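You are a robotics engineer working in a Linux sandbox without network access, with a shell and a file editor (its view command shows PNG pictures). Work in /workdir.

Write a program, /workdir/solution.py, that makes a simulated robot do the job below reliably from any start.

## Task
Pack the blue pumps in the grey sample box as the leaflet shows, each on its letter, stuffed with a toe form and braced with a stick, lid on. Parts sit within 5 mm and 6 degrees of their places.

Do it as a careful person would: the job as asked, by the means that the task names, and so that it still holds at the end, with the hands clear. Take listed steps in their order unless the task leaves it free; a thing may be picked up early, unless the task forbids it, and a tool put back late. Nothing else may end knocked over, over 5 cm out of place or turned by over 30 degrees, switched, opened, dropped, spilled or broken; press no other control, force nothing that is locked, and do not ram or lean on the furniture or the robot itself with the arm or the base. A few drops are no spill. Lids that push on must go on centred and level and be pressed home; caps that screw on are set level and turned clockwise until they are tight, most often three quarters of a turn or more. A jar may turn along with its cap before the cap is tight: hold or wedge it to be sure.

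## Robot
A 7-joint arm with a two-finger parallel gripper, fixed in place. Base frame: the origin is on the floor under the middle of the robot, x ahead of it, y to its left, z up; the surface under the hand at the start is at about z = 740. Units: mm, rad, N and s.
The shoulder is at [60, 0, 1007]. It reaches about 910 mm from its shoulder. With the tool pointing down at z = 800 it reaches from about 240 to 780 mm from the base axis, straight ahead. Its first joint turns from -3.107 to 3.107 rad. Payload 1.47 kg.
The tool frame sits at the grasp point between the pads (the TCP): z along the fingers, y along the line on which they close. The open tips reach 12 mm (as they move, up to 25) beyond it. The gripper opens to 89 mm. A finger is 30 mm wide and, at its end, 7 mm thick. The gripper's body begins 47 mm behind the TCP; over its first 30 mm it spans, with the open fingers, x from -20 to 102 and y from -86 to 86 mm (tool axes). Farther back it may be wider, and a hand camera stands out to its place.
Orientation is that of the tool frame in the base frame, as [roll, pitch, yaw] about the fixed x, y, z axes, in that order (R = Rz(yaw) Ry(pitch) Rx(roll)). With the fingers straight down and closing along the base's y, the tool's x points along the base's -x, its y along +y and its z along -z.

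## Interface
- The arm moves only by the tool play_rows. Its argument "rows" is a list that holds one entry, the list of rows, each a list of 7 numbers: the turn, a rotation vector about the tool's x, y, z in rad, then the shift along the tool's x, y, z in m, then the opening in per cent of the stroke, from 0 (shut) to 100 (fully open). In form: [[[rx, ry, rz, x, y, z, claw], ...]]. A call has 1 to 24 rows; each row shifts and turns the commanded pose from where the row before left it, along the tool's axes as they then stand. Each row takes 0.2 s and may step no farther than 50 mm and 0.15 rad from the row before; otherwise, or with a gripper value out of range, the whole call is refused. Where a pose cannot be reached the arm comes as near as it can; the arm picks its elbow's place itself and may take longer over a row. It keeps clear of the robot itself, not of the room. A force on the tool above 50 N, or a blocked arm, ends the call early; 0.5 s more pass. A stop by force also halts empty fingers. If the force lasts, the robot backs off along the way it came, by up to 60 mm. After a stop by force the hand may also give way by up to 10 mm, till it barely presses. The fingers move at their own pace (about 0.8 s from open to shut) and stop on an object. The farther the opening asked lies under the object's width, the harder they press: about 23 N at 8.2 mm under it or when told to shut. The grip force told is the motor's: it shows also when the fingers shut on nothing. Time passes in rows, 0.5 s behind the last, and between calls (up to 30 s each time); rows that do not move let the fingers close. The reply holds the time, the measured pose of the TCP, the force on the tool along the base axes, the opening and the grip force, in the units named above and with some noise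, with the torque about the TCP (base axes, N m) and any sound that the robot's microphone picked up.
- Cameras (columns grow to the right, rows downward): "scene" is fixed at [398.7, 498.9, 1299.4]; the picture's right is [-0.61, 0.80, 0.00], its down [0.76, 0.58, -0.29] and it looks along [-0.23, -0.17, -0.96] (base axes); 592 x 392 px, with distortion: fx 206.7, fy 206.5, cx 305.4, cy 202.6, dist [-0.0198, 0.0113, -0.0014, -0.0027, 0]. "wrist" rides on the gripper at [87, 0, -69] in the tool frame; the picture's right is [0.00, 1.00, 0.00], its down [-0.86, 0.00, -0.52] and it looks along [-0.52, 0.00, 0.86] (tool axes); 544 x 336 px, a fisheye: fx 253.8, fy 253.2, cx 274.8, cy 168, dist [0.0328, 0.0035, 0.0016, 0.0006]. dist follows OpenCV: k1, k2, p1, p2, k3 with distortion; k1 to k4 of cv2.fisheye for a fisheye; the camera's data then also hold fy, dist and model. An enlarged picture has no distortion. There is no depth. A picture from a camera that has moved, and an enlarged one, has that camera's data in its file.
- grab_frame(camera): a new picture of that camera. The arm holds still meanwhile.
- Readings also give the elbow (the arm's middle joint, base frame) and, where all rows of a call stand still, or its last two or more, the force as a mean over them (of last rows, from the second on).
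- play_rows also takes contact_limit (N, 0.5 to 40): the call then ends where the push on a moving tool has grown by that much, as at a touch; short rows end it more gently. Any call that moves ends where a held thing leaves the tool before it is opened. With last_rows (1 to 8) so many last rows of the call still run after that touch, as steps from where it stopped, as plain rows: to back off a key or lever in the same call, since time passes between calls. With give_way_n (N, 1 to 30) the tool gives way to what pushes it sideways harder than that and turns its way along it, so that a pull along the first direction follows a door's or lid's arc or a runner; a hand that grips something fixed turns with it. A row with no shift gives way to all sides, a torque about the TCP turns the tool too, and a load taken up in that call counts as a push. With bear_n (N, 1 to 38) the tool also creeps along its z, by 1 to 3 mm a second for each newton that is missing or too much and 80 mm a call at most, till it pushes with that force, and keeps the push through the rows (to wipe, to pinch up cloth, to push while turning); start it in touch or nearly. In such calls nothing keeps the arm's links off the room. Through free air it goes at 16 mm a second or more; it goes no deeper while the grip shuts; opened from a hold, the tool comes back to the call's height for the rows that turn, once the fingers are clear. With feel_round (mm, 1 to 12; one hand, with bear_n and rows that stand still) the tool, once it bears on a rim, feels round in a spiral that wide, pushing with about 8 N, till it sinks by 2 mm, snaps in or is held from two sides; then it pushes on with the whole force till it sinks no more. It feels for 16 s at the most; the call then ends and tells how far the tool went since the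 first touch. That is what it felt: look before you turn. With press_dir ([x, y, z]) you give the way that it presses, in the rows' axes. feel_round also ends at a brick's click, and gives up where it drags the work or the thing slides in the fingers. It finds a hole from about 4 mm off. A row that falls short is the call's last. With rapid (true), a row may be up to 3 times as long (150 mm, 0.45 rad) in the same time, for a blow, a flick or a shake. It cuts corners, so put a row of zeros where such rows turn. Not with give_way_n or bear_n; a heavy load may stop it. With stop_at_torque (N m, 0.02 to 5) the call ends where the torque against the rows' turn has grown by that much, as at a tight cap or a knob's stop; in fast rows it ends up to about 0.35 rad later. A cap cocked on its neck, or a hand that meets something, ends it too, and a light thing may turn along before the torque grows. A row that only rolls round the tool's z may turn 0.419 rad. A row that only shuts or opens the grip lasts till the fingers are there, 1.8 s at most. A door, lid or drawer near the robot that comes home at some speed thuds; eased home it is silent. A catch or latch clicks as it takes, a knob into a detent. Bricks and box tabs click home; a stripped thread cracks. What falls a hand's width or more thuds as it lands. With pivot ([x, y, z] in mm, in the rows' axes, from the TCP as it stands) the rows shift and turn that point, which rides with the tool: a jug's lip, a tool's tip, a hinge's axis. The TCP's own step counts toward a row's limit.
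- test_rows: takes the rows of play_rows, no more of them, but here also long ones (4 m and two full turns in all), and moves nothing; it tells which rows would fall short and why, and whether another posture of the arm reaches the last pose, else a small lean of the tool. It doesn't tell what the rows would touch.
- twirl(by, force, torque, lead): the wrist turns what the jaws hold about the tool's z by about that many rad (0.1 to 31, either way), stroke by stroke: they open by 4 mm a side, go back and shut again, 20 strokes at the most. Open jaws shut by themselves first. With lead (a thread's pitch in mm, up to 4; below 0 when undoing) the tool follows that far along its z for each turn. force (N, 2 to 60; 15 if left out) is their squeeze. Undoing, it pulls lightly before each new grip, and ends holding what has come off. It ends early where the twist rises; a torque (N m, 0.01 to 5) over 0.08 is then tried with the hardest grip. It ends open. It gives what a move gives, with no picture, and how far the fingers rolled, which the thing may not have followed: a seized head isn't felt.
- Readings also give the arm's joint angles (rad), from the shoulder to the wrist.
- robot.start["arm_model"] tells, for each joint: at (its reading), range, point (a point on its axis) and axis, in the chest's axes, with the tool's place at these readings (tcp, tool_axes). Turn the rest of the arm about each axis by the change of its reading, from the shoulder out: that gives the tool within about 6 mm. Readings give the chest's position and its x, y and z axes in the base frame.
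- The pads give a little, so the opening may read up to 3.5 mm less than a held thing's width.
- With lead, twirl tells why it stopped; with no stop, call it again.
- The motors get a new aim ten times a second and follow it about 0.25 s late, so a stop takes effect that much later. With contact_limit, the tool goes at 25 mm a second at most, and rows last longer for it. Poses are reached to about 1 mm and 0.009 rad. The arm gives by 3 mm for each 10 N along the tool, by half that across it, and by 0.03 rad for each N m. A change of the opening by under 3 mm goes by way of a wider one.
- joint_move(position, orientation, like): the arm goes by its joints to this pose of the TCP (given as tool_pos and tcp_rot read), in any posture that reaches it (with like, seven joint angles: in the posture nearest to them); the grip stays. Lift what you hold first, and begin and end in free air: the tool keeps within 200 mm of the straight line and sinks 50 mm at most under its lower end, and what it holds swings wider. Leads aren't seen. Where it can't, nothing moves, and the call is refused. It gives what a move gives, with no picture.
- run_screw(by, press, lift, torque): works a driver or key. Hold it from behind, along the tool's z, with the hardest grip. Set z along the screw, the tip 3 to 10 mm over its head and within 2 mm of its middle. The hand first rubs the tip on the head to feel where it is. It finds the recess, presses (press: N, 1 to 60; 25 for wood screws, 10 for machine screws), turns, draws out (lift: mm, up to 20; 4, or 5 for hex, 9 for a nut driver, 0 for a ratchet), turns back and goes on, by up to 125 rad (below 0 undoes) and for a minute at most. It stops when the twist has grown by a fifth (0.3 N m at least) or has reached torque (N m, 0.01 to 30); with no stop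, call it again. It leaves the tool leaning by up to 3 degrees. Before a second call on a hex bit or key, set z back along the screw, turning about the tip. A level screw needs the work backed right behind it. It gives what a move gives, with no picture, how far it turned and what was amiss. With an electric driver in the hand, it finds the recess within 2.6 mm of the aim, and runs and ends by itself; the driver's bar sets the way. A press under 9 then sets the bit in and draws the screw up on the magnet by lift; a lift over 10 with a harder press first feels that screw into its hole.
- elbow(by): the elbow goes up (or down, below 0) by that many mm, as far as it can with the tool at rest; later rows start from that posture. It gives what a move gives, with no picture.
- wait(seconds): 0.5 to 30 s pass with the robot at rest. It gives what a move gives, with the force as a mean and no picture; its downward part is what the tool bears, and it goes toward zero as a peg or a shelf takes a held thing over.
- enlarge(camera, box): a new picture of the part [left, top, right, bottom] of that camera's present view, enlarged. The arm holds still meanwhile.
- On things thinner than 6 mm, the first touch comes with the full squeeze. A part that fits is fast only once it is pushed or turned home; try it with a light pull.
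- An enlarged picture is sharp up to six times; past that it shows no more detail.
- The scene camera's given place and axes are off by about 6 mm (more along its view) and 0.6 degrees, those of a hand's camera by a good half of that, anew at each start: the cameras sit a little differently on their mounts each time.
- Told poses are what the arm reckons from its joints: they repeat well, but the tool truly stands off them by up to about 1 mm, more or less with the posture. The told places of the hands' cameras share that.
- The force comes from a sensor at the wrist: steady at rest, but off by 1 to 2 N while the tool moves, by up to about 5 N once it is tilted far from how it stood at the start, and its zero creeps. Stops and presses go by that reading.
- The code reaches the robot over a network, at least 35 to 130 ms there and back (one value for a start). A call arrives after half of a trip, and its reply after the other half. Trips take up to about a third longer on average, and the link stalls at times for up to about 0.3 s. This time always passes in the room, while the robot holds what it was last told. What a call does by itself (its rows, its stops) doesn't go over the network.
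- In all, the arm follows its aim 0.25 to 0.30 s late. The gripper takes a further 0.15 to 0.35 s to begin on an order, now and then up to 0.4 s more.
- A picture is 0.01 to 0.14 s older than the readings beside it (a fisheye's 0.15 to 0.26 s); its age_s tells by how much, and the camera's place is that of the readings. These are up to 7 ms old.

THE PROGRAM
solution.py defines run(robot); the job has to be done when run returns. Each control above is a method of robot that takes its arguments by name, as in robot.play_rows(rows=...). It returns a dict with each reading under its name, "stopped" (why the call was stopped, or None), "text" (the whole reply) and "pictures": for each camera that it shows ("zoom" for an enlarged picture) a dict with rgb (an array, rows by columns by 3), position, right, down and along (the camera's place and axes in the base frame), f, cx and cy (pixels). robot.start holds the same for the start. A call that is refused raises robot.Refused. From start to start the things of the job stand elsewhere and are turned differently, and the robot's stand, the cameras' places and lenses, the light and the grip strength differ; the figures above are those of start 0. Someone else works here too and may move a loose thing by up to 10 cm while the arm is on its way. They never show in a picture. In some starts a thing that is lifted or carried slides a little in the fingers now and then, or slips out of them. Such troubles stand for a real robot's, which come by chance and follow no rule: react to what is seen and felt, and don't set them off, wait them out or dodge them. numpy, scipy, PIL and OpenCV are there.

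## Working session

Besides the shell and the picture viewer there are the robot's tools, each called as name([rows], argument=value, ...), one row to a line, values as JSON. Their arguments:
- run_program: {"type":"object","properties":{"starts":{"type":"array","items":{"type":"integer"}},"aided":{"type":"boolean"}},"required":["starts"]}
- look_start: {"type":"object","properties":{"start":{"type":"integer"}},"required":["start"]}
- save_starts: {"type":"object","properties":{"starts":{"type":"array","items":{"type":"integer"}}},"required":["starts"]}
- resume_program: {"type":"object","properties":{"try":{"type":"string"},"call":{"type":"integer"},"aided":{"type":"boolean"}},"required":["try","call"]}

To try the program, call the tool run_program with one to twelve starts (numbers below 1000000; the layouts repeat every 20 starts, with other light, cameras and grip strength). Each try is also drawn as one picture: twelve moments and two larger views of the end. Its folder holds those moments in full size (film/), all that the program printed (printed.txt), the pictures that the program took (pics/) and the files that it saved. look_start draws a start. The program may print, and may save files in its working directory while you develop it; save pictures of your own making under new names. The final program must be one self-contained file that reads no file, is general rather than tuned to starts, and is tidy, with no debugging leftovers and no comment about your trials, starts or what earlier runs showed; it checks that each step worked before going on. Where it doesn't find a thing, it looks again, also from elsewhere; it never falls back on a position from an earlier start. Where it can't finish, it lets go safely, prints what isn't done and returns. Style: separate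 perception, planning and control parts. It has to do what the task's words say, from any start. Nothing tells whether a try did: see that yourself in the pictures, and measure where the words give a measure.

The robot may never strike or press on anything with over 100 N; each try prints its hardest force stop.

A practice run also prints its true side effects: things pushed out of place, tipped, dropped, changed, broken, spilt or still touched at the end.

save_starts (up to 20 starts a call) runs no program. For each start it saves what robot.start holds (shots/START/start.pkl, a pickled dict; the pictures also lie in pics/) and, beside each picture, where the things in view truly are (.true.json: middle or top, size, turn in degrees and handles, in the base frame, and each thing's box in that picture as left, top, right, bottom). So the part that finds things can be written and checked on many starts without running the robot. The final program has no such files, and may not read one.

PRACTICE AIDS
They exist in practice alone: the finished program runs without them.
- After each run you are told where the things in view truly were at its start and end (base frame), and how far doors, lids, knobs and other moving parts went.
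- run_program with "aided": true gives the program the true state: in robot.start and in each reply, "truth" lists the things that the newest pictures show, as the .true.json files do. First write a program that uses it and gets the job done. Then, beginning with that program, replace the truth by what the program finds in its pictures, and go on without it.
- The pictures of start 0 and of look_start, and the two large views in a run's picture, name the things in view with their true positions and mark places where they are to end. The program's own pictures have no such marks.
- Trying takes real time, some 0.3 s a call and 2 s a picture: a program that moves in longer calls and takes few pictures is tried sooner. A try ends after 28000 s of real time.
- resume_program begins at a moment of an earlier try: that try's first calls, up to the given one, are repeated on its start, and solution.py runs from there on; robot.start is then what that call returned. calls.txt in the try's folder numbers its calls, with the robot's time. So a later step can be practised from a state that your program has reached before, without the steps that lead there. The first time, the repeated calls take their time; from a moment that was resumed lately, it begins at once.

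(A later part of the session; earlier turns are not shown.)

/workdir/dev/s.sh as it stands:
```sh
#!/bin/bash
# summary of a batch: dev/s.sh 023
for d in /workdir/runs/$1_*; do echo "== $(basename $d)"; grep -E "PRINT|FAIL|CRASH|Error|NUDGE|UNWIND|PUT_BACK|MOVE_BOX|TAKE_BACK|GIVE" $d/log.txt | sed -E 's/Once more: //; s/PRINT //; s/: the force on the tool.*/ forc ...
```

run_program(starts=[115,122,126,127,128,129,130,131,132,133,134,135], aided=true)

```text
start 115: the program ran to its end; ended at 723 s after 338 calls; force stops 0; side effects: none; picture: runs/050_start115/film.png
truly, at the start (base frame, mm): sample box middle [364.0, 357.0, 787.0], turned -44.0 degrees; sample box lid middle [146.0, 537.0, 756.0], turned 44.0 degrees; box divider middle [257.0, 251.0, 775.0], turned -48.0 degrees; left blue pump middle [550.0, 111.0, 781.0], turned -135.0 degrees; pulp toe form middle [560.0, 251.0, 755.0], turned -147.0 degrees; shoe stick middle [665.0, 263.0, 759.0], turned -142.0 degrees; right blue pump middle [473.0, 41.0, 781.0], turned -132.0 degrees; pulp toe form middle [638.0, 147.0, 755.0], turned -131.0 degrees; shoe stick middle [698.0, 289.0, 759.0], turned -142.0 degrees; drying sachet middle [713.0, 116.0, 748.0], turned -27.0 degrees; heel tip carton middle [297.0, 696.0, 752.0], turned -123.0 degrees; leaflet middle [510.0, 510.0, 963.0], turned -45.0 degrees; stick rest middle [682.0, 276.0, 750.0], turned -52.0 degrees
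truly, at the end (base frame, mm): sample box middle [362.0, 360.0, 787.0], turned -45.0 degrees; sample box lid middle [360.0, 361.0, 820.0], turned -45.0 degrees; leaflet middle [510.0, 510.0, 963.0], turned -45.0 degrees; stick rest middle [682.0, 276.0, 750.0], turned -52.0 degrees
truly, parts that move: pink shoebox right inner wall turns from 90 (shut) to 0 (open) degrees: 0 at the start, 0 to 0 on the way, 0 at the end; pink shoebox right wall top turns from 90 (shut) to 0 (open) degrees: 0 at the start, 0 to 0 on the way, 0 at the end

start 122: the program ran to its end; ended at 792 s after 363 calls; force stops 0; side effects: none; picture: runs/050_start122/film.png
truly, at the start (base frame, mm): sample box middle [520.0, 17.0, 787.0], turned -84.0 degrees; sample box lid middle [496.0, 322.0, 756.0], turned -7.0 degrees; box divider middle [355.0, 35.0, 775.0], turned -93.0 degrees; left blue pump middle [470.0, -320.0, 781.0], turned 178.0 degrees; pulp toe form middle [584.0, -228.0, 755.0], turned 168.0 degrees; shoe stick middle [674.0, -299.0, 759.0], turned 165.0 degrees; right blue pump middle [362.0, -311.0, 781.0], turned 179.0 degrees; pulp toe form middle [577.0, -315.0, 755.0], turned 167.0 degrees; shoe stick middle [714.0, -310.0, 759.0], turned 165.0 degrees; drying sachet middle [564.0, -408.0, 748.0], turned -76.0 degrees; leaflet middle [722.0, 0.0, 963.0], turned -90.0 degrees; stick rest middle [694.0, -305.0, 750.0], turned -105.0 degrees
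truly, at the end (base frame, mm): sample box middle [520.0, 17.0, 787.0], turned -84.0 degrees; sample box lid middle [520.0, 18.0, 820.0], turned -84.0 degrees; leaflet middle [722.0, 0.0, 963.0], turned -90.0 degrees; stick rest middle [693.0, -304.0, 750.0], turned -105.0 degrees
truly, parts that move: pink shoebox right inner wall turns from 90 (shut) to 0 (open) degrees: 0 at the start, 0 to 0 on the way, 0 at the end; pink shoebox right wall top turns from 90 (shut) to 0 (open) degrees: 0 at the start, 0 to 0 on the way, 0 at the end; pink shoebox right outer wall turns from 90 (shut) to 0 (open) degrees: -0 at the start, -0 to -0 on the way, -0 at the end

start 126: the program ran to its end; ended at 764 s after 356 calls; force stops 0; side effects: none; picture: runs/050_start126/film.png
truly, at the start (base frame, mm): sample box middle [520.0, 37.0, 787.0], turned -82.0 degrees; sample box lid middle [501.0, 325.0, 756.0], turned -2.0 degrees; box divider middle [360.0, 0.0, 775.0], turned -90.0 degrees; left blue pump middle [473.0, -296.0, 781.0], turned 179.0 degrees; pulp toe form middle [576.0, -248.0, 755.0], turned 173.0 degrees; shoe stick middle [676.0, -305.0, 759.0], turned 163.0 degrees; right blue pump middle [367.0, -306.0, 781.0], turned -176.0 degrees; pulp toe form middle [576.0, -365.0, 755.0], turned 175.0 degrees; shoe stick middle [717.0, -317.0, 759.0], turned 163.0 degrees; drying sachet middle [566.0, -434.0, 748.0], turned -94.0 degrees; heel tip carton middle [716.0, 249.0, 752.0], turned -165.0 degrees
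truly, at the end (base frame, mm): sample box middle [520.0, 37.0, 787.0], turned -82.0 degrees; sample box lid middle [520.0, 39.0, 820.0], turned -82.0 degrees; leaflet middle [722.0, 0.0, 963.0], turned -90.0 degrees; stick rest middle [696.0, -311.0, 750.0], turned -107.0 degrees
truly, parts that move: pink shoebox right inner wall turns from 90 (shut) to 0 (open) degrees: 0 at the start, 0 to 0 on the way, 0 at the end; pink shoebox right wall top turns from 90 (shut) to 0 (open) degrees: 0 at the start, 0 to 0 on the way, 0 at the end; pink shoebox right outer wall turns from 90 (shut) to 0 (open) degrees: -0 at the start, -0 to -0 on the way, -0 at the end

start 127: the program ran to its end; ended at 726 s after 336 calls; force stops 0; side effects: none; picture: runs/050_start127/film.png
truly, at the start (base frame, mm): sample box middle [360.0, 387.0, 787.0], turned -43.0 degrees; sample box lid middle [144.0, 576.0, 756.0], turned 43.0 degrees; box divider middle [247.0, 271.0, 775.0], turned -35.0 degrees; left blue pump middle [553.0, 109.0, 781.0], turned -135.0 degrees; pulp toe form middle [562.0, 276.0, 755.0], turned -138.0 degrees; shoe stick middle [716.0, 206.0, 759.0], turned -109.0 degrees; right blue pump middle [488.0, 25.0, 781.0], turned -134.0 degrees; pulp toe form middle [603.0, 172.0, 755.0], turned -129.0 degrees; shoe stick middle [730.0, 246.0, 759.0], turned -109.0 degrees; drying sachet middle [694.0, 93.0, 748.0], turned -41.0 degrees; heel tip carton middle [327.0, 733.0, 752.0], turned -112.0 degrees; leaflet middle [510.0, 510.0, 963.0], turned -45.0 degrees
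truly, at the end (base frame, mm): sample box lid middle [359.0, 387.0, 820.0], turned -44.0 degrees; leaflet middle [510.0, 510.0, 963.0], turned -45.0 degrees
truly, parts that move: pink shoebox right inner wall turns from 90 (shut) to 0 (open) degrees: 0 at the start, 0 to 0 on the way, 0 at the end; pink shoebox right wall top turns from 90 (shut) to 0 (open) degrees: 0 at the start, 0 to 0 on the way, 0 at the end; pink shoebox right outer wall turns from 90 (shut) to 0 (open) degrees: -0 at the start, -0 to -0 on the way, -0 at the end

start 128: the program ran to its end; ended at 755 s after 353 calls; force stops 0; side effects: none; picture: runs/050_start128/film.png
truly, at the start (base frame, mm): sample box middle [343.0, 404.0, 787.0], turned -40.0 degrees; sample box lid middle [108.0, 581.0, 756.0], turned 44.0 degrees; box divider middle [254.0, 263.0, 775.0], turned -43.0 degrees; left blue pump middle [558.0, 107.0, 781.0], turned -134.0 degrees; pulp toe form middle [545.0, 266.0, 755.0], turned -146.0 degrees; shoe stick middle [675.0, 263.0, 759.0], turned -149.0 degrees; right blue pump middle [490.0, 46.0, 781.0], turned -135.0 degrees; pulp toe form middle [639.0, 159.0, 755.0], turned -136.0 degrees; shoe stick middle [711.0, 285.0, 759.0], turned -149.0 degrees; drying sachet middle [697.0, 124.0, 748.0], turned -39.0 degrees; heel tip carton middle [331.0, 729.0, 752.0], turned -160.0 degrees; leaflet middle [510.0, 510.0, 963.0], turned -45.0 degrees; stick rest middle [692.0, 274.0, 750.0], turned -59.0 degrees
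truly, at the end (base frame, mm): sample box middle [343.0, 404.0, 787.0], turned -40.0 degrees; sample box lid middle [341.0, 403.0, 820.0], turned -40.0 degrees; leaflet middle [510.0, 510.0, 963.0], turned -45.0 degrees; stick rest middle [692.0, 274.0, 750.0], turned -59.0 degrees
truly, parts that move: pink shoebox right inner wall turns from 90 (shut) to 0 (open) degrees: 0 at the start, 0 to 0 on the way, 0 at the end; pink shoebox right wall top turns from 90 (shut) to 0 (open) degrees: 0 at the start, 0 to 0 on the way, 0 at the end; pink shoebox right outer wall turns from 90 (shut) to 0 (open) degrees: -0 at the start, -0 to -0 on the way, -0 at the end

start 129: the program ran to its end; ended at 679 s after 318 calls; force stops 0; side effects: none; picture: runs/050_start129/film.png
truly, at the start (base frame, mm): sample box middle [531.0, 119.0, 787.0], turned -89.0 degrees; sample box lid middle [496.0, 435.0, 756.0], turned 3.0 degrees; box divider middle [372.0, 77.0, 775.0], turned -91.0 degrees; left blue pump middle [475.0, -209.0, 781.0], turned -179.0 degrees; pulp toe form middle [566.0, -125.0, 755.0], turned 169.0 degrees; shoe stick middle [685.0, -194.0, 759.0], turned -169.0 degrees; right blue pump middle [369.0, -205.0, 781.0], turned -177.0 degrees; pulp toe form middle [560.0, -234.0, 755.0], turned 179.0 degrees; shoe stick middle [726.0, -186.0, 759.0], turned -169.0 degrees; drying sachet middle [579.0, -306.0, 748.0], turned -91.0 degrees; heel tip carton middle [735.0, 399.0, 752.0], turned 150.0 degrees; leaflet middle [722.0, 100.0, 963.0], turned -90.0 degrees
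truly, at the end (base frame, mm): sample box middle [532.0, 121.0, 787.0], turned -89.0 degrees; sample box lid middle [531.0, 120.0, 820.0], turned -89.0 degrees; leaflet middle [722.0, 100.0, 963.0], turned -90.0 degrees; stick rest middle [705.0, -190.0, 750.0], turned -79.0 degrees
truly, parts that move: pink shoebox right inner wall turns from 90 (shut) to 0 (open) degrees: 0 at the start, 0 to 0 on the way, 0 at the end

start 130: the program ran to its end; ended at 686 s after 316 calls; force stops 0; side effects: none; picture: runs/050_start130/film.png
truly, at the start (base frame, mm): sample box middle [361.0, 354.0, 787.0], turned -46.0 degrees; sample box lid middle [152.0, 554.0, 756.0], turned 49.0 degrees; box divider middle [268.0, 236.0, 775.0], turned -44.0 degrees; left blue pump middle [553.0, 109.0, 781.0], turned -135.0 degrees; pulp toe form middle [561.0, 221.0, 755.0], turned -127.0 degrees; shoe stick middle [640.0, 240.0, 759.0], turned -140.0 degrees; right blue pump middle [481.0, 52.0, 781.0], turned -134.0 degrees; pulp toe form middle [632.0, 145.0, 755.0], turned -135.0 degrees; shoe stick middle [673.0, 267.0, 759.0], turned -140.0 degrees; drying sachet middle [747.0, 150.0, 748.0], turned -30.0 degrees; heel tip carton middle [299.0, 707.0, 752.0], turned -166.0 degrees; leaflet middle [510.0, 510.0, 963.0], turned -45.0 degrees; stick rest middle [656.0, 253.0, 750.0], turned -50.0 degrees
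truly, at the end (base frame, mm): sample box middle [361.0, 355.0, 787.0], turned -46.0 degrees; sample box lid middle [360.0, 357.0, 820.0], turned -46.0 degrees; leaflet middle [510.0, 510.0, 963.0], turned -45.0 degrees; stick rest middle [656.0, 253.0, 750.0], turned -50.0 degrees
truly, parts that move: pink shoebox right inner wall turns from 90 (shut) to 0 (open) degrees: 0 at the start, 0 to 0 on the way, 0 at the end; pink shoebox right wall top turns from 90 (shut) to 0 (open) degrees: 0 at the start, 0 to 0 on the way, 0 at the end

start 131: the program ran to its end; ended at 4 s after 3 calls; force stops 0; side effects: none; picture: runs/050_start131/film.png
truly, at the start (base frame, mm): sample box middle [414.0, 93.0, 787.0], turned -97.0 degrees; sample box lid middle [402.0, 425.0, 756.0], turned -8.0 degrees; box divider middle [250.0, 100.0, 775.0], turned -88.0 degrees; left blue pump middle [368.0, -214.0, 781.0], turned -180.0 degrees; pulp toe form middle [530.0, -140.0, 755.0], turned 175.0 degrees; shoe stick middle [612.0, -207.0, 759.0], turned -174.0 degrees; right blue pump middle [263.0, -227.0, 781.0], turned 179.0 degrees; pulp toe form middle [452.0, -176.0, 755.0], turned -165.0 degrees; shoe stick middle [654.0, -202.0, 759.0], turned -174.0 degrees; drying sachet middle [531.0, -266.0, 748.0], turned -125.0 degrees; flannel middle [356.0, -493.0, 757.0], its own corners [[250.0, -478.0, 742.0], [340.0, -531.0, 742.0], [458.0, -521.0, 741.0], [380.0, -429.0, 741.0]], 23% lying open; stick rest middle [632.0, -205.0, 750.0], turned -84.0 degrees; leaflet middle [622.0, 100.0, 963.0], turned -90.0 degrees
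truly, at the end (base frame, mm): sample box middle [414.0, 93.0, 787.0], turned -97.0 degrees; sample box lid middle [402.0, 425.0, 756.0], turned -8.0 degrees; box divider middle [250.0, 100.0, 775.0], turned -88.0 degrees; left blue pump middle [368.0, -214.0, 781.0], turned -180.0 degrees; pulp toe form middle [530.0, -140.0, 755.0], turned 175.0 degrees; shoe stick middle [612.0, -207.0, 759.0], turned -174.0 degrees; right blue pump middle [263.0, -227.0, 781.0], turned 179.0 degrees; pulp toe form middle [452.0, -176.0, 755.0], turned -165.0 degrees; shoe stick middle [654.0, -202.0, 759.0], turned -174.0 degrees; drying sachet middle [531.0, -266.0, 748.0], turned -125.0 degrees; flannel middle [356.0, -493.0, 757.0], its own corners [[250.0, -478.0, 742.0], [340.0, -531.0, 742.0], [458.0, -521.0, 741.0], [380.0, -429.0, 741.0]], 23% lying open; stick rest middle [632.0, -205.0, 750.0], turned -84.0 degrees

start 132: the program ran to its end; ended at 713 s after 330 calls; force stops 0; side effects: none; picture: runs/050_start132/film.png
truly, at the start (base frame, mm): sample box middle [370.0, 357.0, 787.0], turned -41.0 degrees; sample box lid middle [126.0, 592.0, 756.0], turned 48.0 degrees; box divider middle [247.0, 264.0, 775.0], turned -46.0 degrees; left blue pump middle [553.0, 109.0, 781.0], turned -135.0 degrees; pulp toe form middle [572.0, 232.0, 755.0], turned -134.0 degrees; shoe stick middle [716.0, 201.0, 759.0], turned -128.0 degrees; right blue pump middle [478.0, 37.0, 781.0], turned -134.0 degrees; pulp toe form middle [632.0, 156.0, 755.0], turned -143.0 degrees; shoe stick middle [742.0, 235.0, 759.0], turned -128.0 degrees; drying sachet middle [694.0, 99.0, 748.0], turned -46.0 degrees; heel tip carton middle [332.0, 695.0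, 752.0], turned -147.0 degrees; leaflet middle [510.0, 510.0, 963.0], turned -45.0 degrees; size label middle [-211.0, 709.0, 815.0], turned -45.0 degrees; label feeder middle [-185.0, 735.0, 777.0], turned -45.0 degrees
truly, at the end (base frame, mm): sample box middle [369.0, 357.0, 787.0], turned -41.0 degrees; sample box lid middle [367.0, 359.0, 820.0], turned -41.0 degrees; leaflet middle [510.0, 510.0, 963.0], turned -45.0 degrees; stick rest middle [731.0, 219.0, 750.0], turned -39.0 degrees
truly, parts that move: pink shoebox right inner wall turns from 90 (shut) to 0 (open) degrees: 0 at the start, 0 to 0 on the way, 0 at the end; pink shoebox right wall top turns from 90 (shut) to 0 (open) degrees: 0 at the start, 0 to 0 on the way, 0 at the end; pink shoebox right outer wall turns from 90 (shut) to 0 (open) degrees: -0 at the start, -0 to -0 on the way, -0 at the end

start 133: the program ran to its end; ended at 837 s after 398 calls; force stops 0; side effects: none; picture: runs/050_start133/film.png
truly, at the start (base frame, mm): sample box middle [364.0, 359.0, 787.0], turned -49.0 degrees; sample box lid middle [120.0, 587.0, 756.0], turned 37.0 degrees; box divider middle [208.0, 290.0, 775.0], turned -43.0 degrees; left blue pump middle [553.0, 109.0, 781.0], turned -135.0 degrees; pulp toe form middle [559.0, 227.0, 755.0], turned -135.0 degrees; shoe stick middle [641.0, 233.0, 759.0], turned -137.0 degrees; right blue pump middle [469.0, 29.0, 781.0], turned -134.0 degrees; pulp toe form middle [635.0, 147.0, 755.0], turned -136.0 degrees; shoe stick middle [672.0, 262.0, 759.0], turned -137.0 degrees; drying sachet middle [695.0, 94.0, 748.0], turned -52.0 degrees; heel tip carton middle [321.0, 718.0, 752.0], turned -126.0 degrees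; stick rest middle [656.0, 247.0, 750.0], turned -47.0 degrees; flannel middle [742.0, -97.0, 757.0], its own corners [[656.0, -161.0, 742.0], [757.0, -135.0, 742.0], [834.0, -45.0, 741.0], [714.0, -35.0, 741.0]], 23% lying open
truly, at the end (base frame, mm): sample box lid middle [355.0, 372.0, 820.0], turned -51.0 degrees; leaflet middle [510.0, 510.0, 963.0], turned -45.0 degrees; stick rest middle [656.0, 247.0, 750.0], turned -47.0 degrees
truly, parts that move: pink shoebox right inner wall turns from 90 (shut) to 0 (open) degrees: 0 at the start, 0 to 0 on the way, 0 at the end; pink shoebox right wall top turns from 90 (shut) to 0 (open) degrees: 0 at the start, 0 to 0 on the way, 0 at the end; pink shoebox right outer wall turns from 90 (shut) to 0 (open) degrees: -0 at the start, -0 to -0 on the way, -0 at the end

start 134: the program ran to its end; ended at 696 s after 321 calls; force stops 0; side effects: none; picture: runs/050_start134/film.png
truly, at the start (base frame, mm): sample box middle [348.0, 372.0, 787.0], turned -44.0 degrees; sample box lid middle [129.0, 587.0, 756.0], turned 47.0 degrees; box divider middle [247.0, 273.0, 775.0], turned -45.0 degrees; left blue pump middle [553.0, 109.0, 781.0], turned -135.0 degrees; pulp toe form middle [542.0, 247.0, 755.0], turned -123.0 degrees; shoe stick middle [679.0, 234.0, 759.0], turned -144.0 degrees; right blue pump middle [475.0, 43.0, 781.0], turned -135.0 degrees; pulp toe form middle [612.0, 173.0, 755.0], turned -140.0 degrees; shoe stick middle [713.0, 258.0, 759.0], turned -144.0 degrees; drying sachet middle [682.0, 114.0, 748.0], turned -47.0 degrees; heel tip carton middle [287.0, 743.0, 752.0], turned -118.0 degrees; leaflet middle [510.0, 510.0, 963.0], turned -45.0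 degrees
truly, at the end (base frame, mm): sample box middle [348.0, 372.0, 787.0], turned -44.0 degrees; sample box lid middle [346.0, 373.0, 820.0], turned -44.0 degrees; leaflet middle [510.0, 510.0, 963.0], turned -45.0 degrees; stick rest middle [696.0, 246.0, 750.0], turned -54.0 degrees
truly, parts that move: pink shoebox right inner wall turns from 90 (shut) to 0 (open) degrees: 0 at the start, 0 to 0 on the way, 0 at the end; pink shoebox right wall top turns from 90 (shut) to 0 (open) degrees: 0 at the start, 0 to 0 on the way, 0 at the end

start 135: the program ran to its end; ended at 682 s after 331 calls; force stops 0; side effects: none; picture: runs/050_start135/film.png
truly, at the start (base frame, mm): sample box middle [364.0, 357.0, 787.0], turned -44.0 degrees; sample box lid middle [146.0, 537.0, 756.0], turned 44.0 degrees; box divider middle [257.0, 251.0, 775.0], turned -48.0 degrees; left blue pump middle [550.0, 111.0, 781.0], turned -135.0 degrees; pulp toe form middle [560.0, 251.0, 755.0], turned -147.0 degrees; shoe stick middle [665.0, 263.0, 759.0], turned -142.0 degrees; right blue pump middle [473.0, 41.0, 781.0], turned -132.0 degrees; pulp toe form middle [638.0, 147.0, 755.0], turned -131.0 degrees; shoe stick middle [698.0, 289.0, 759.0], turned -142.0 degrees; drying sachet middle [713.0, 116.0, 748.0], turned -27.0 degrees; heel tip carton middle [297.0, 696.0, 752.0], turned -123.0 degrees; leaflet middle [510.0, 510.0, 963.0], turned -45.0 degrees
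truly, at the end (base frame, mm): sample box lid middle [361.0, 359.0, 820.0], turned -45.0 degrees; leaflet middle [510.0, 510.0, 963.0], turned -45.0 degrees; stick rest middle [682.0, 276.0, 750.0], turned -52.0 degrees
truly, parts that move: pink shoebox right inner wall turns from 90 (shut) to 0 (open) degrees: 0 at the start, 0 to 0 on the way, 0 at the end; pink shoebox right wall top turns from 90 (shut) to 0 (open) degrees: 0 at the start, 0 to 0 on the way, 0 at the end
```

```bash
cd /workdir && dev/s.sh 050 130 14; cat runs/050_start131/printed.txt | tail -30; cat runs/050_start131/calls.txt
```

```text
== 050_start115
[274|133] the toe form does not go in.
[544|253] #62 still sachet FAIL m0.00 n130 c0.02 (20.2,-61.7,0.0,9.0|t0/0) fit(20.2,-61.7,0.0,9.0|t0/0)
[544|253] the sachet is not under the hand.
[554|257] the sachet is not where it was.
[685|322] NUDGE_LID 
== 050_start122
[124|57] stopped in row 18 force
[611|277] #67 still sachet FAIL m0.00 n124 c0.02 (56.4,-57.6,0.0,-11.3|t0/0) fit(56.4,-57.6,0.0,-11.3|t0/0)
[611|277] the sachet is not under the hand.
[617|281] the sachet is not where it was.
[750|344] NUDGE_LID 
== 050_start126
[286|140] UNWIND [-95 -18 113 122 -2 64 103] -> [-30 4 2 110 0 66 79]
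[611|284] #68 still lid FAIL m0.13 n70 c0.45 (62.5,-7.9,0.0,-0.7|t0/0) fit(64.8,-7.4,0.0,-0.2|t0/0)
[611|284] the lid is not under the hand.
[623|290] the lid is not where it was.
[725|339] NUDGE_LID 
== 050_start127
[686|319] NUDGE_LID 
== 050_start128
[163|80] stopped in row 7: the held thing left the tool
[687|320] the lid does not go in.
[716|337] NUDGE_LID 
== 050_start129
[640|301] NUDGE_LID 
== 050_start130
[646|299] NUDGE_LID 
== 050_start131
[3|2] Not done: the arm cannot swing there (it found no way there; nothing moved). Still out of 
[3|2] GIVE_UP 
== 050_start132
[426|200] #50 still carton FAIL m0.01 n109 c0.04 (-58.9,24.9,0.0,-0.7|t0/0) fit(-55.8,30.0,0.0,-2.8|t0/0)
[426|200] the carton is not under the hand.
[446|205] the carton is not where it was.
[674|313] NUDGE_LID 
== 050_start133
[662|312] the lid does not go in.
[676|322] the lid does not go in.
[689|332] the lid does not go in.
[691|333] PUT_BACK 
[766|363] #84 still box FAIL m0.32 n180 c0.28 (11.8,-3.2,0.0,1.2|t0/0) fit(9.2,-0.9,0.0,-0.5|t0/0)
[773|367] the box is not where it was.
[799|382] NUDGE_LID 
== 050_start134
[657|304] NUDGE_LID 
== 050_start135
[103|53] stopped in row 7: the held thing left the tool
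[643|314] NUDGE_LID 
1 3.3 s joint_move
2 3.4 s grab_frame
```

```bash
cd /workdir && cat runs/050_start131/printed.txt | cut -c1-400; cat dev/src/60_control.py; cat dev/s.sh
```

```text
# ======================================================================================
# Control
# ======================================================================================


class Arm:
    """Moves the tool through poses and keeps the latest readings."""

    def __init__(self, robot):
        self.robot = robot
        self.claw = 100.0
        self._note(robot.start)

    def _note(self, reply):
        self.pose = shift(*reply["tool_pos"])
        self.pose[:3, :3] = Rotation.from_euler("xyz", reply["tcp_rot"]).as_matrix()
        self.force = np.array(reply["ft_force"], float)
        self.opening = float(np.clip(reply["gripper_width"], 0, FULL_OPENING))
        self.joints = np.array(reply["joint angles"], float)
        self.stopped = reply["stopped"]
        self.reply = reply

    def _rows(self, poses, step):
        rows, here = [], self.pose
        for pose in poses:
            distance, angle = gap(here, pose)
            count = int(np.ceil(max(distance / step, angle / min(0.145, step / 100)) - 0.02))
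            for there in [blend(here, pose, (k + 1) / count) for k in range(count)]:
                between = inverse(here) @ there
                rows.append([*rotation_vector(between), *between[:3, 3] / 1000, self.claw])
                here = there
        return rows

    def _play(self, rows, **options):
        self._note(self.robot.play_rows(rows=[np.array(rows, float).tolist()], **options))

    def follow(self, poses, step=48.0, **options):
        """Goes through the poses in rows of at most `step` mm; tells whether nothing stopped it."""
        rows = self._rows(poses, step)
        for part in np.array_split(rows + [[0] * 6 + [self.claw]], len(rows) // 24 + 1) if rows else ():
            self._play(part, **options)
            if self.stopped:
                return False
        distance, angle = gap(self.pose, poses[-1])
        if distance > 7 or angle > 0.06:
            raise Trouble("the arm falls short")
        return True

    def wipe(self, goal, force):
        """Builds up a downward push on what the tool touches, keeps it on the way to the goal, and draws back."""
        rows = [[0] * 6 + [self.claw]] * 6 + self._rows([goal], max(6, gap(self.pose, goal)[0] / 17))
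        self._play(rows, bear_n=force, press_dir=(-self.pose[2, :3]).tolist())
        self._play(self._rows([self.pose @ shift(z=-35)], 7))

    def set_opening(self, opening):
        claw = float(np.clip(100 * opening / FULL_OPENING, 0, 100))
        if claw != self.claw:
            self.claw = claw
            self._play([[0] * 6 + [claw]] * 2)

    def picture(self):
        return self.robot.grab_frame(camera="wrist")["pictures"]["wrist"]

    def raise_elbow(self):
        """Brings the elbow back up if it has drifted to one side."""
        if abs(self.joints[2]) > 0.6:
            self._note(self.robot.elbow(by=300))

    def wound_up(self):
        """Whether the first and the third joint have turned far against each other."""
        return abs(self.joints[2]) > rad(80)

    def pose_at(self, joints):
        """Where the tool is, roughly, at these joint angles."""
        model = self.robot.start["arm_model"]
        pose, tool = shift(z=SHOULDER[2]), shift(*model["tcp"])
        tool[:3, :3] = Rotation.from_matrix(np.transpose(model["tool_axes"])).as_matrix()
        for angle, at, point, axis in zip(joints, model["at"], model["point"], model["axis"]):
            pose = pose @ about(point, turn(*unit(axis) * (angle - at)))
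        return pose @ tool

    def swing(self, goal, posture):
        """Goes to a pose by the joints, into the posture nearest to this one."""
        angles = Rotation.from_matrix(goal[:3, :3]).as_euler("xyz")
        try:
            self._note(self.robot.joint_move(position=goal[:3, 3].tolist(), orientation=angles.tolist(),
                                             like=posture.tolist()))
        except self.robot.Refused as refusal:
            raise Trouble(f"the arm cannot swing there ({refusal})") from None


#!/bin/bash
# summary of a batch: dev/s.sh 023
for d in /workdir/runs/$1_*; do echo "== $(basename $d)"; grep -E "PRINT|FAIL|CRASH|Error|NUDGE|UNWIND|PUT_BACK|MOVE_BOX|TAKE_BACK|GIVE" $d/log.txt | sed -E 's/Once more: //; s/PRINT //; s/: the force on the tool.*/ force/; s/; the comm.*//; s/  +/ /g' | cut -c1-${2:-100} | head -${3:-12}; done
```

View /workdir/runs/050_start131/film.png

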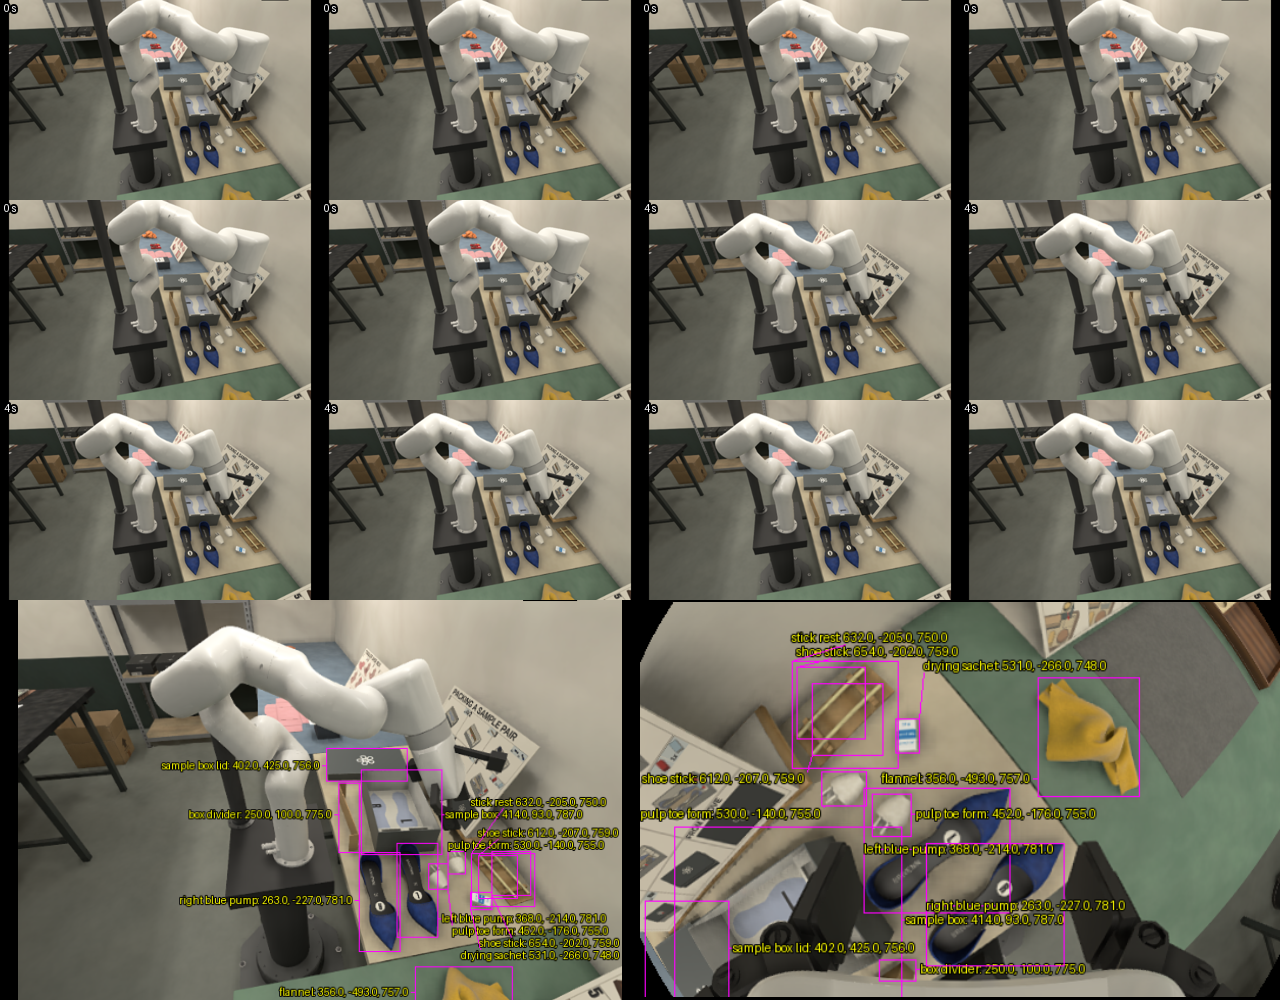

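```bash
cd /workdir && cat runs/050_start131/log.txt | cut -c1-400; ls runs/050_start131 runs/050_start131/pics; cat dev/src/40_eye.py
```

```text
[3|2] SURVEY box- lid- divider- left pu- right p- stick r- stick- stick- carton- sachet- toe for- toe for-
[3|2] PRINT Not done: the arm cannot swing there (it found no way there; nothing moved). Still out of 
[3|2] GIVE_UP 
[3|2] END cpu 1
runs/050_start131:
calls.txt
data.pkl
film
film.png
log.txt
pics
printed.txt
solution.py

runs/050_start131/pics:
000_scene.json
000_scene.png
000_wrist.json
000_wrist.png
002_wrist.json
002_wrist.png
# ======================================================================================
# Perception: where the things are
# ======================================================================================

CONVINCING = 0.33
SEATED = (3, 3, 1, 0.02, 0.02, 0.05)


def lying(shape, spread):
    """The spread of a guess that may slide and turn on what it lies on."""
    return spread, spread, 0, 0, 0, min(0.15, 1.3 * spread / shape.radius)


class Eye:
    """Keeps the poses of the kit's things up to date from wrist-camera pictures."""

    def __init__(self, kit):
        self.kit, self.mount, self.tone = kit, None, 1.0

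    def view(self, picture, tool, opening):
        """A picture made ready for use. The first one has to show the open fingers."""
        if self.mount is None:
            first = View(picture, np.zeros(6), tool, opening, 150 / np.median(picture["rgb"]))
            self.mount = seat_camera([first])
            self.tone = white_balance([first], [(FINGERTIPS, tool)], "hand")
        return View(picture, self.mount, tool, opening, self.tone)

    def scene(self, *but):
        return [(part.shape, part.pose) for part in self.kit.known(*but)]

    def under_lid(self):
        """Whether the lid is in the hand, and casts its shadow on what the camera sees."""
        return self.kit.load is self.kit.lid

    def find_table(self, views):
        station = self.kit.station
        spots = Chart(views, shift(*SHOULDER[:2], TABLE), (1600, 1600), 14).search(*table_swatch(), 3, table_worth=1)
        best = max((fit(views, Guess(station.shape, spot, lying(station.shape, 15)), []) for spot in spots),
                   key=lambda guess: guess.merit)
        if best.merit > CONVINCING:
            station.pose = best.pose
        return best.merit > CONVINCING

    def balance(self, views):
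        self.tone = white_balance(views, self.scene(), "table")
        for view in views:
            view.retone(self.tone)

    def calibrate(self, views):
        """Refits the camera's seat together with all that the views show with open fingers."""
        parts = self.kit.known()
        guesses = [Guess(part.shape, part.pose, lying(part.shape, 5)) for part in parts]
        fingers = Guess(FINGERTIPS, np.eye(4), np.zeros(6), rides=True)
        self.mount = settle(views, [*guesses, fingers], [], (4, 2.5, 1.5, 1, 1), self.mount)
        for part, guess in zip(parts, guesses):
            part.pose = guess.pose

    def _cargo(self, part):
        return [(rider.shape, inverse(part.pose) @ rider.pose) for rider in self.kit.riders(part)]

    def _likely_places(self, part, views, nearby):
        """Poses that are worth a fit, and others for the case that none of those convinces."""
        kit = self.kit
        cell = np.clip(part.shape.radius / 22, 3, 7)
        pattern = swatch([(part.shape, part.resting), *self._cargo(part)], cell)

        def best_on(middle, size, count):
            chart = Chart(views, middle, size, cell, self.scene(part))
            return [spot @ part.resting for spot in chart.search(*pattern, count, part.twofold)]

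        if nearby:
            places = best_on(shift(*part.pose[:2, 3], TABLE), np.full(2, 240 + 2 * part.shape.radius), 12)
        else:
            places = best_on(kit.station.pose @ shift(TABLE_DEPTH / 2), (TABLE_DEPTH + 20, 2 * TABLE_SIDE + 20), 12)
        likely, others = places[:4], places[4:]
        if part in kit.sticks and kit.rest.pose is not None:
            likely += [kit.rest.pose @ notch for notch in NOTCHES]
        if part.fallen and part is not kit.lid:
            likely += best_on(raised(kit.lid.pose, LID_HEIGHT), (LID_LENGTH, LID_WIDTH), 2)
            likely += best_on(kit.box.pose @ shift(POCKET_X, 0, POCKET_TOP), (50, BOX_WIDTH), 2)
        return likely, others

    def _best_fit(self, part, views, starts, best):
        """The best (merit, pose), of the one given and of fits from these poses with what is packed into the part."""
        others, cargo, twin = self.scene(part), self._cargo(part), part.twin and part.twin.pose
        for start in starts:
            guess = fit(views, Guess(part.shape, start, lying(part.shape, 6), shaded=self.under_lid()),
                        others + [(shape, start @ pose) for shape, pose in cargo])
            enough_shows = min(1, 3 * guess.seen / part.shape.radius)
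            merit = guess.merit + 0.04 if start is part.pose else guess.merit * enough_shows
            if merit > best[0] and (twin is None or gap(guess.pose, twin)[0] > 20):
                best = merit, guess.pose
        return best

    def locate(self, part, views, nearby=False):
        """Searches the table, or the part's surroundings, for it; tells whether it was found."""
        likely, others = self._likely_places(part, views, nearby)
        merit, pose = self._best_fit(part, views, [part.pose] * (part.pose is not None) + likely, (0, likely[0]))
        if merit < CONVINCING + 0.17:
            lengthwise = [pose @ shift(share * part.shape.radius) for share in (-0.2, 0.2)]
            merit, pose = self._best_fit(part, views, others + lengthwise, (merit, pose))
        leap = nearby and part is not self.kit.box and gap(pose, part.pose)[0] > 20
        if merit <= CONVINCING + 0.12 * leap:
            return False
        if part in self.kit.sticks and abs(pose[2, 3] - TABLE - NOTCHES[0][2, 3]) > 2:
            pose = between_ends(views, pose, self.scene(part))
        if part.pose is not None:
            pose = part.nearest(pose, part.pose)
            pose = blend(part.pose, pose, 0.6) if gap(pose, part.pose)[0] < 3 else pose
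        self.kit.move(part, pose)
        return True

    def tell_pumps_apart(self, views):
        """Swaps the places of the two pumps if their outlines fit better that way."""
        left, right = self.kit.pumps
        others = self.scene(left, right)
        (left_here, left_there), (right_there, right_here) = (
            [fit(views, Guess(pump.shape, place.pose, lying(pump.shape, 6)), others) for place in (left, right)]
            for pump in (left, right))
        if left_there.merit + right_there.merit > left_here.merit + right_here.merit:
            left.pose, right.pose = left_there.pose, right_there.pose

    def track(self, part, views, spread=None):
        """Refits a part near where it was; tells whether it is there."""
        spread = lying(part.shape, 1.5) if spread is None else spread
        guess = fit(views, Guess(part.shape, part.pose, spread), self.scene(part) + [
            (rider.shape, rider.pose) for rider in self.kit.riders(part)])
        if guess.merit > CONVINCING:
            self.kit.move(part, guess.pose)
        return guess.merit > CONVINCING

    def find_near(self, part, seat, views):
        """Searches all round a seat for the part that should be on it; tells whether it is there."""
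        others = self.scene(part) + [(rider.shape, rider.pose) for rider in self.kit.riders(part)]
        close, wide = (max((fit(views, Guess(part.shape, start, spread), others) for start in (seat, part.pose)),
                           key=lambda guess: guess.merit) for spread in (SEATED, (7, 7, 5, 0.08, 0.08, 0.1)))
        best = wide if wide.merit > close.merit + 0.06 else close
        if best.merit > CONVINCING:
            self.kit.move(part, best.pose)
        return best.merit > CONVINCING

    def still_there(self, part, view):
        """Whether a view, which need not be good for measuring, shows a part where it was."""
        shape = SHADED_BOX if self.under_lid() else part.shape
        guess = fit([view], Guess(shape, part.pose, lying(part.shape, 3), shaded=self.under_lid()), self.scene(part))
        distance, angle = gap(guess.pose, part.pose)
        within = 8 if part in (self.kit.box, self.kit.lid) else 4.5
        return guess.merit > CONVINCING and distance < within and angle < rad(5)

    def find_lid_on_box(self, view):
        """Finds the lid down on the box or riding on its rim; tells whether it is there at all."""
        box, lid = self.kit.box, self.kit.lid
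        sink = LID_HEIGHT - CARD
        seats = [shift(z=BOX_HEIGHT - sink * share) @ turn(x=x * sink / BOX_WIDTH, y=y * sink / BOX_LENGTH)
                 for x, y in itertools.product((0, 1, -1), repeat=2) for share in [1 - (abs(x) + abs(y)) / 2]]
        seats.append(shift(z=BOX_HEIGHT))
        chart = Chart([view], shift(*box.pose[:2, 3], TABLE), (620, 620), 7)
        spot = lid.nearest(chart.search(*swatch([(lid.shape, seats[0])], 7), 1, True)[0], box.pose)
        best = max((fit([view], Guess(lid.shape, place @ seat, (7, 7, 3, 0.03, 0.02, 0.04)), [])
                    for place in (box.pose, spot) for seat in seats), key=lambda guess: guess.merit)
        found = best.merit > CONVINCING and best.pose[2, 3] > TABLE + BOX_HEIGHT - sink - 12
        if found:
            if np.linalg.norm((best.pose - box.pose)[:2, 3]) > 25:
                self.kit.move(box, shift(*best.pose[:2, 3], TABLE) @ turn(z=heading(best.pose)))
            lid.pose = best.pose
        return found

    def missed(self, view, parts):
        """Those of the parts that the view should show well, and does not."""
        gone = []
        for part in parts:
            guess = Guess(part.shape, part.pose, lying(part.shape, 2))
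            settle([view], [guess], [item for item in self.scene() if item[1] is not part.pose], (2.5,))
            if guess.seen > 45 and guess.support < 0.25:
                gone.append(part)
        return gone

    def refit_load(self, view):
        """Finds how the load sits in the fingers now; tells whether it is seen there."""
        kit, load, others = self.kit, self.kit.load, self.scene(self.kit.load)

        def guess(hold, spread):
            return Guess(load.shape, hold, load.legible * spread, shift(z=12), rides=True)

        firm = guess(kit.first_hold, (min(0.7, load.shape.radius / 180), 0.6, 3, 0.03, 0.04, 0.03))
        settle([view], [firm], others, (2.5, 1.4, 0.9))
        sunk = [shift(z=depth) @ kit.first_hold for depth in np.arange(9, load.shape.high[2] / 3.7, 9)]
        slid = max((fit([view], guess(hold, (5, 1, 7, 0.06, 0.25, 0.06)), others) for hold in [kit.hold, *sunk]),
                   key=lambda option: option.merit)
        best = slid if slid.merit > firm.merit + 0.12 else firm
        if best.merit > CONVINCING:
            kit.hold = best.pose
            kit.move(load, view.tool @ kit.hold)
        return best.merit > CONVINCING
```

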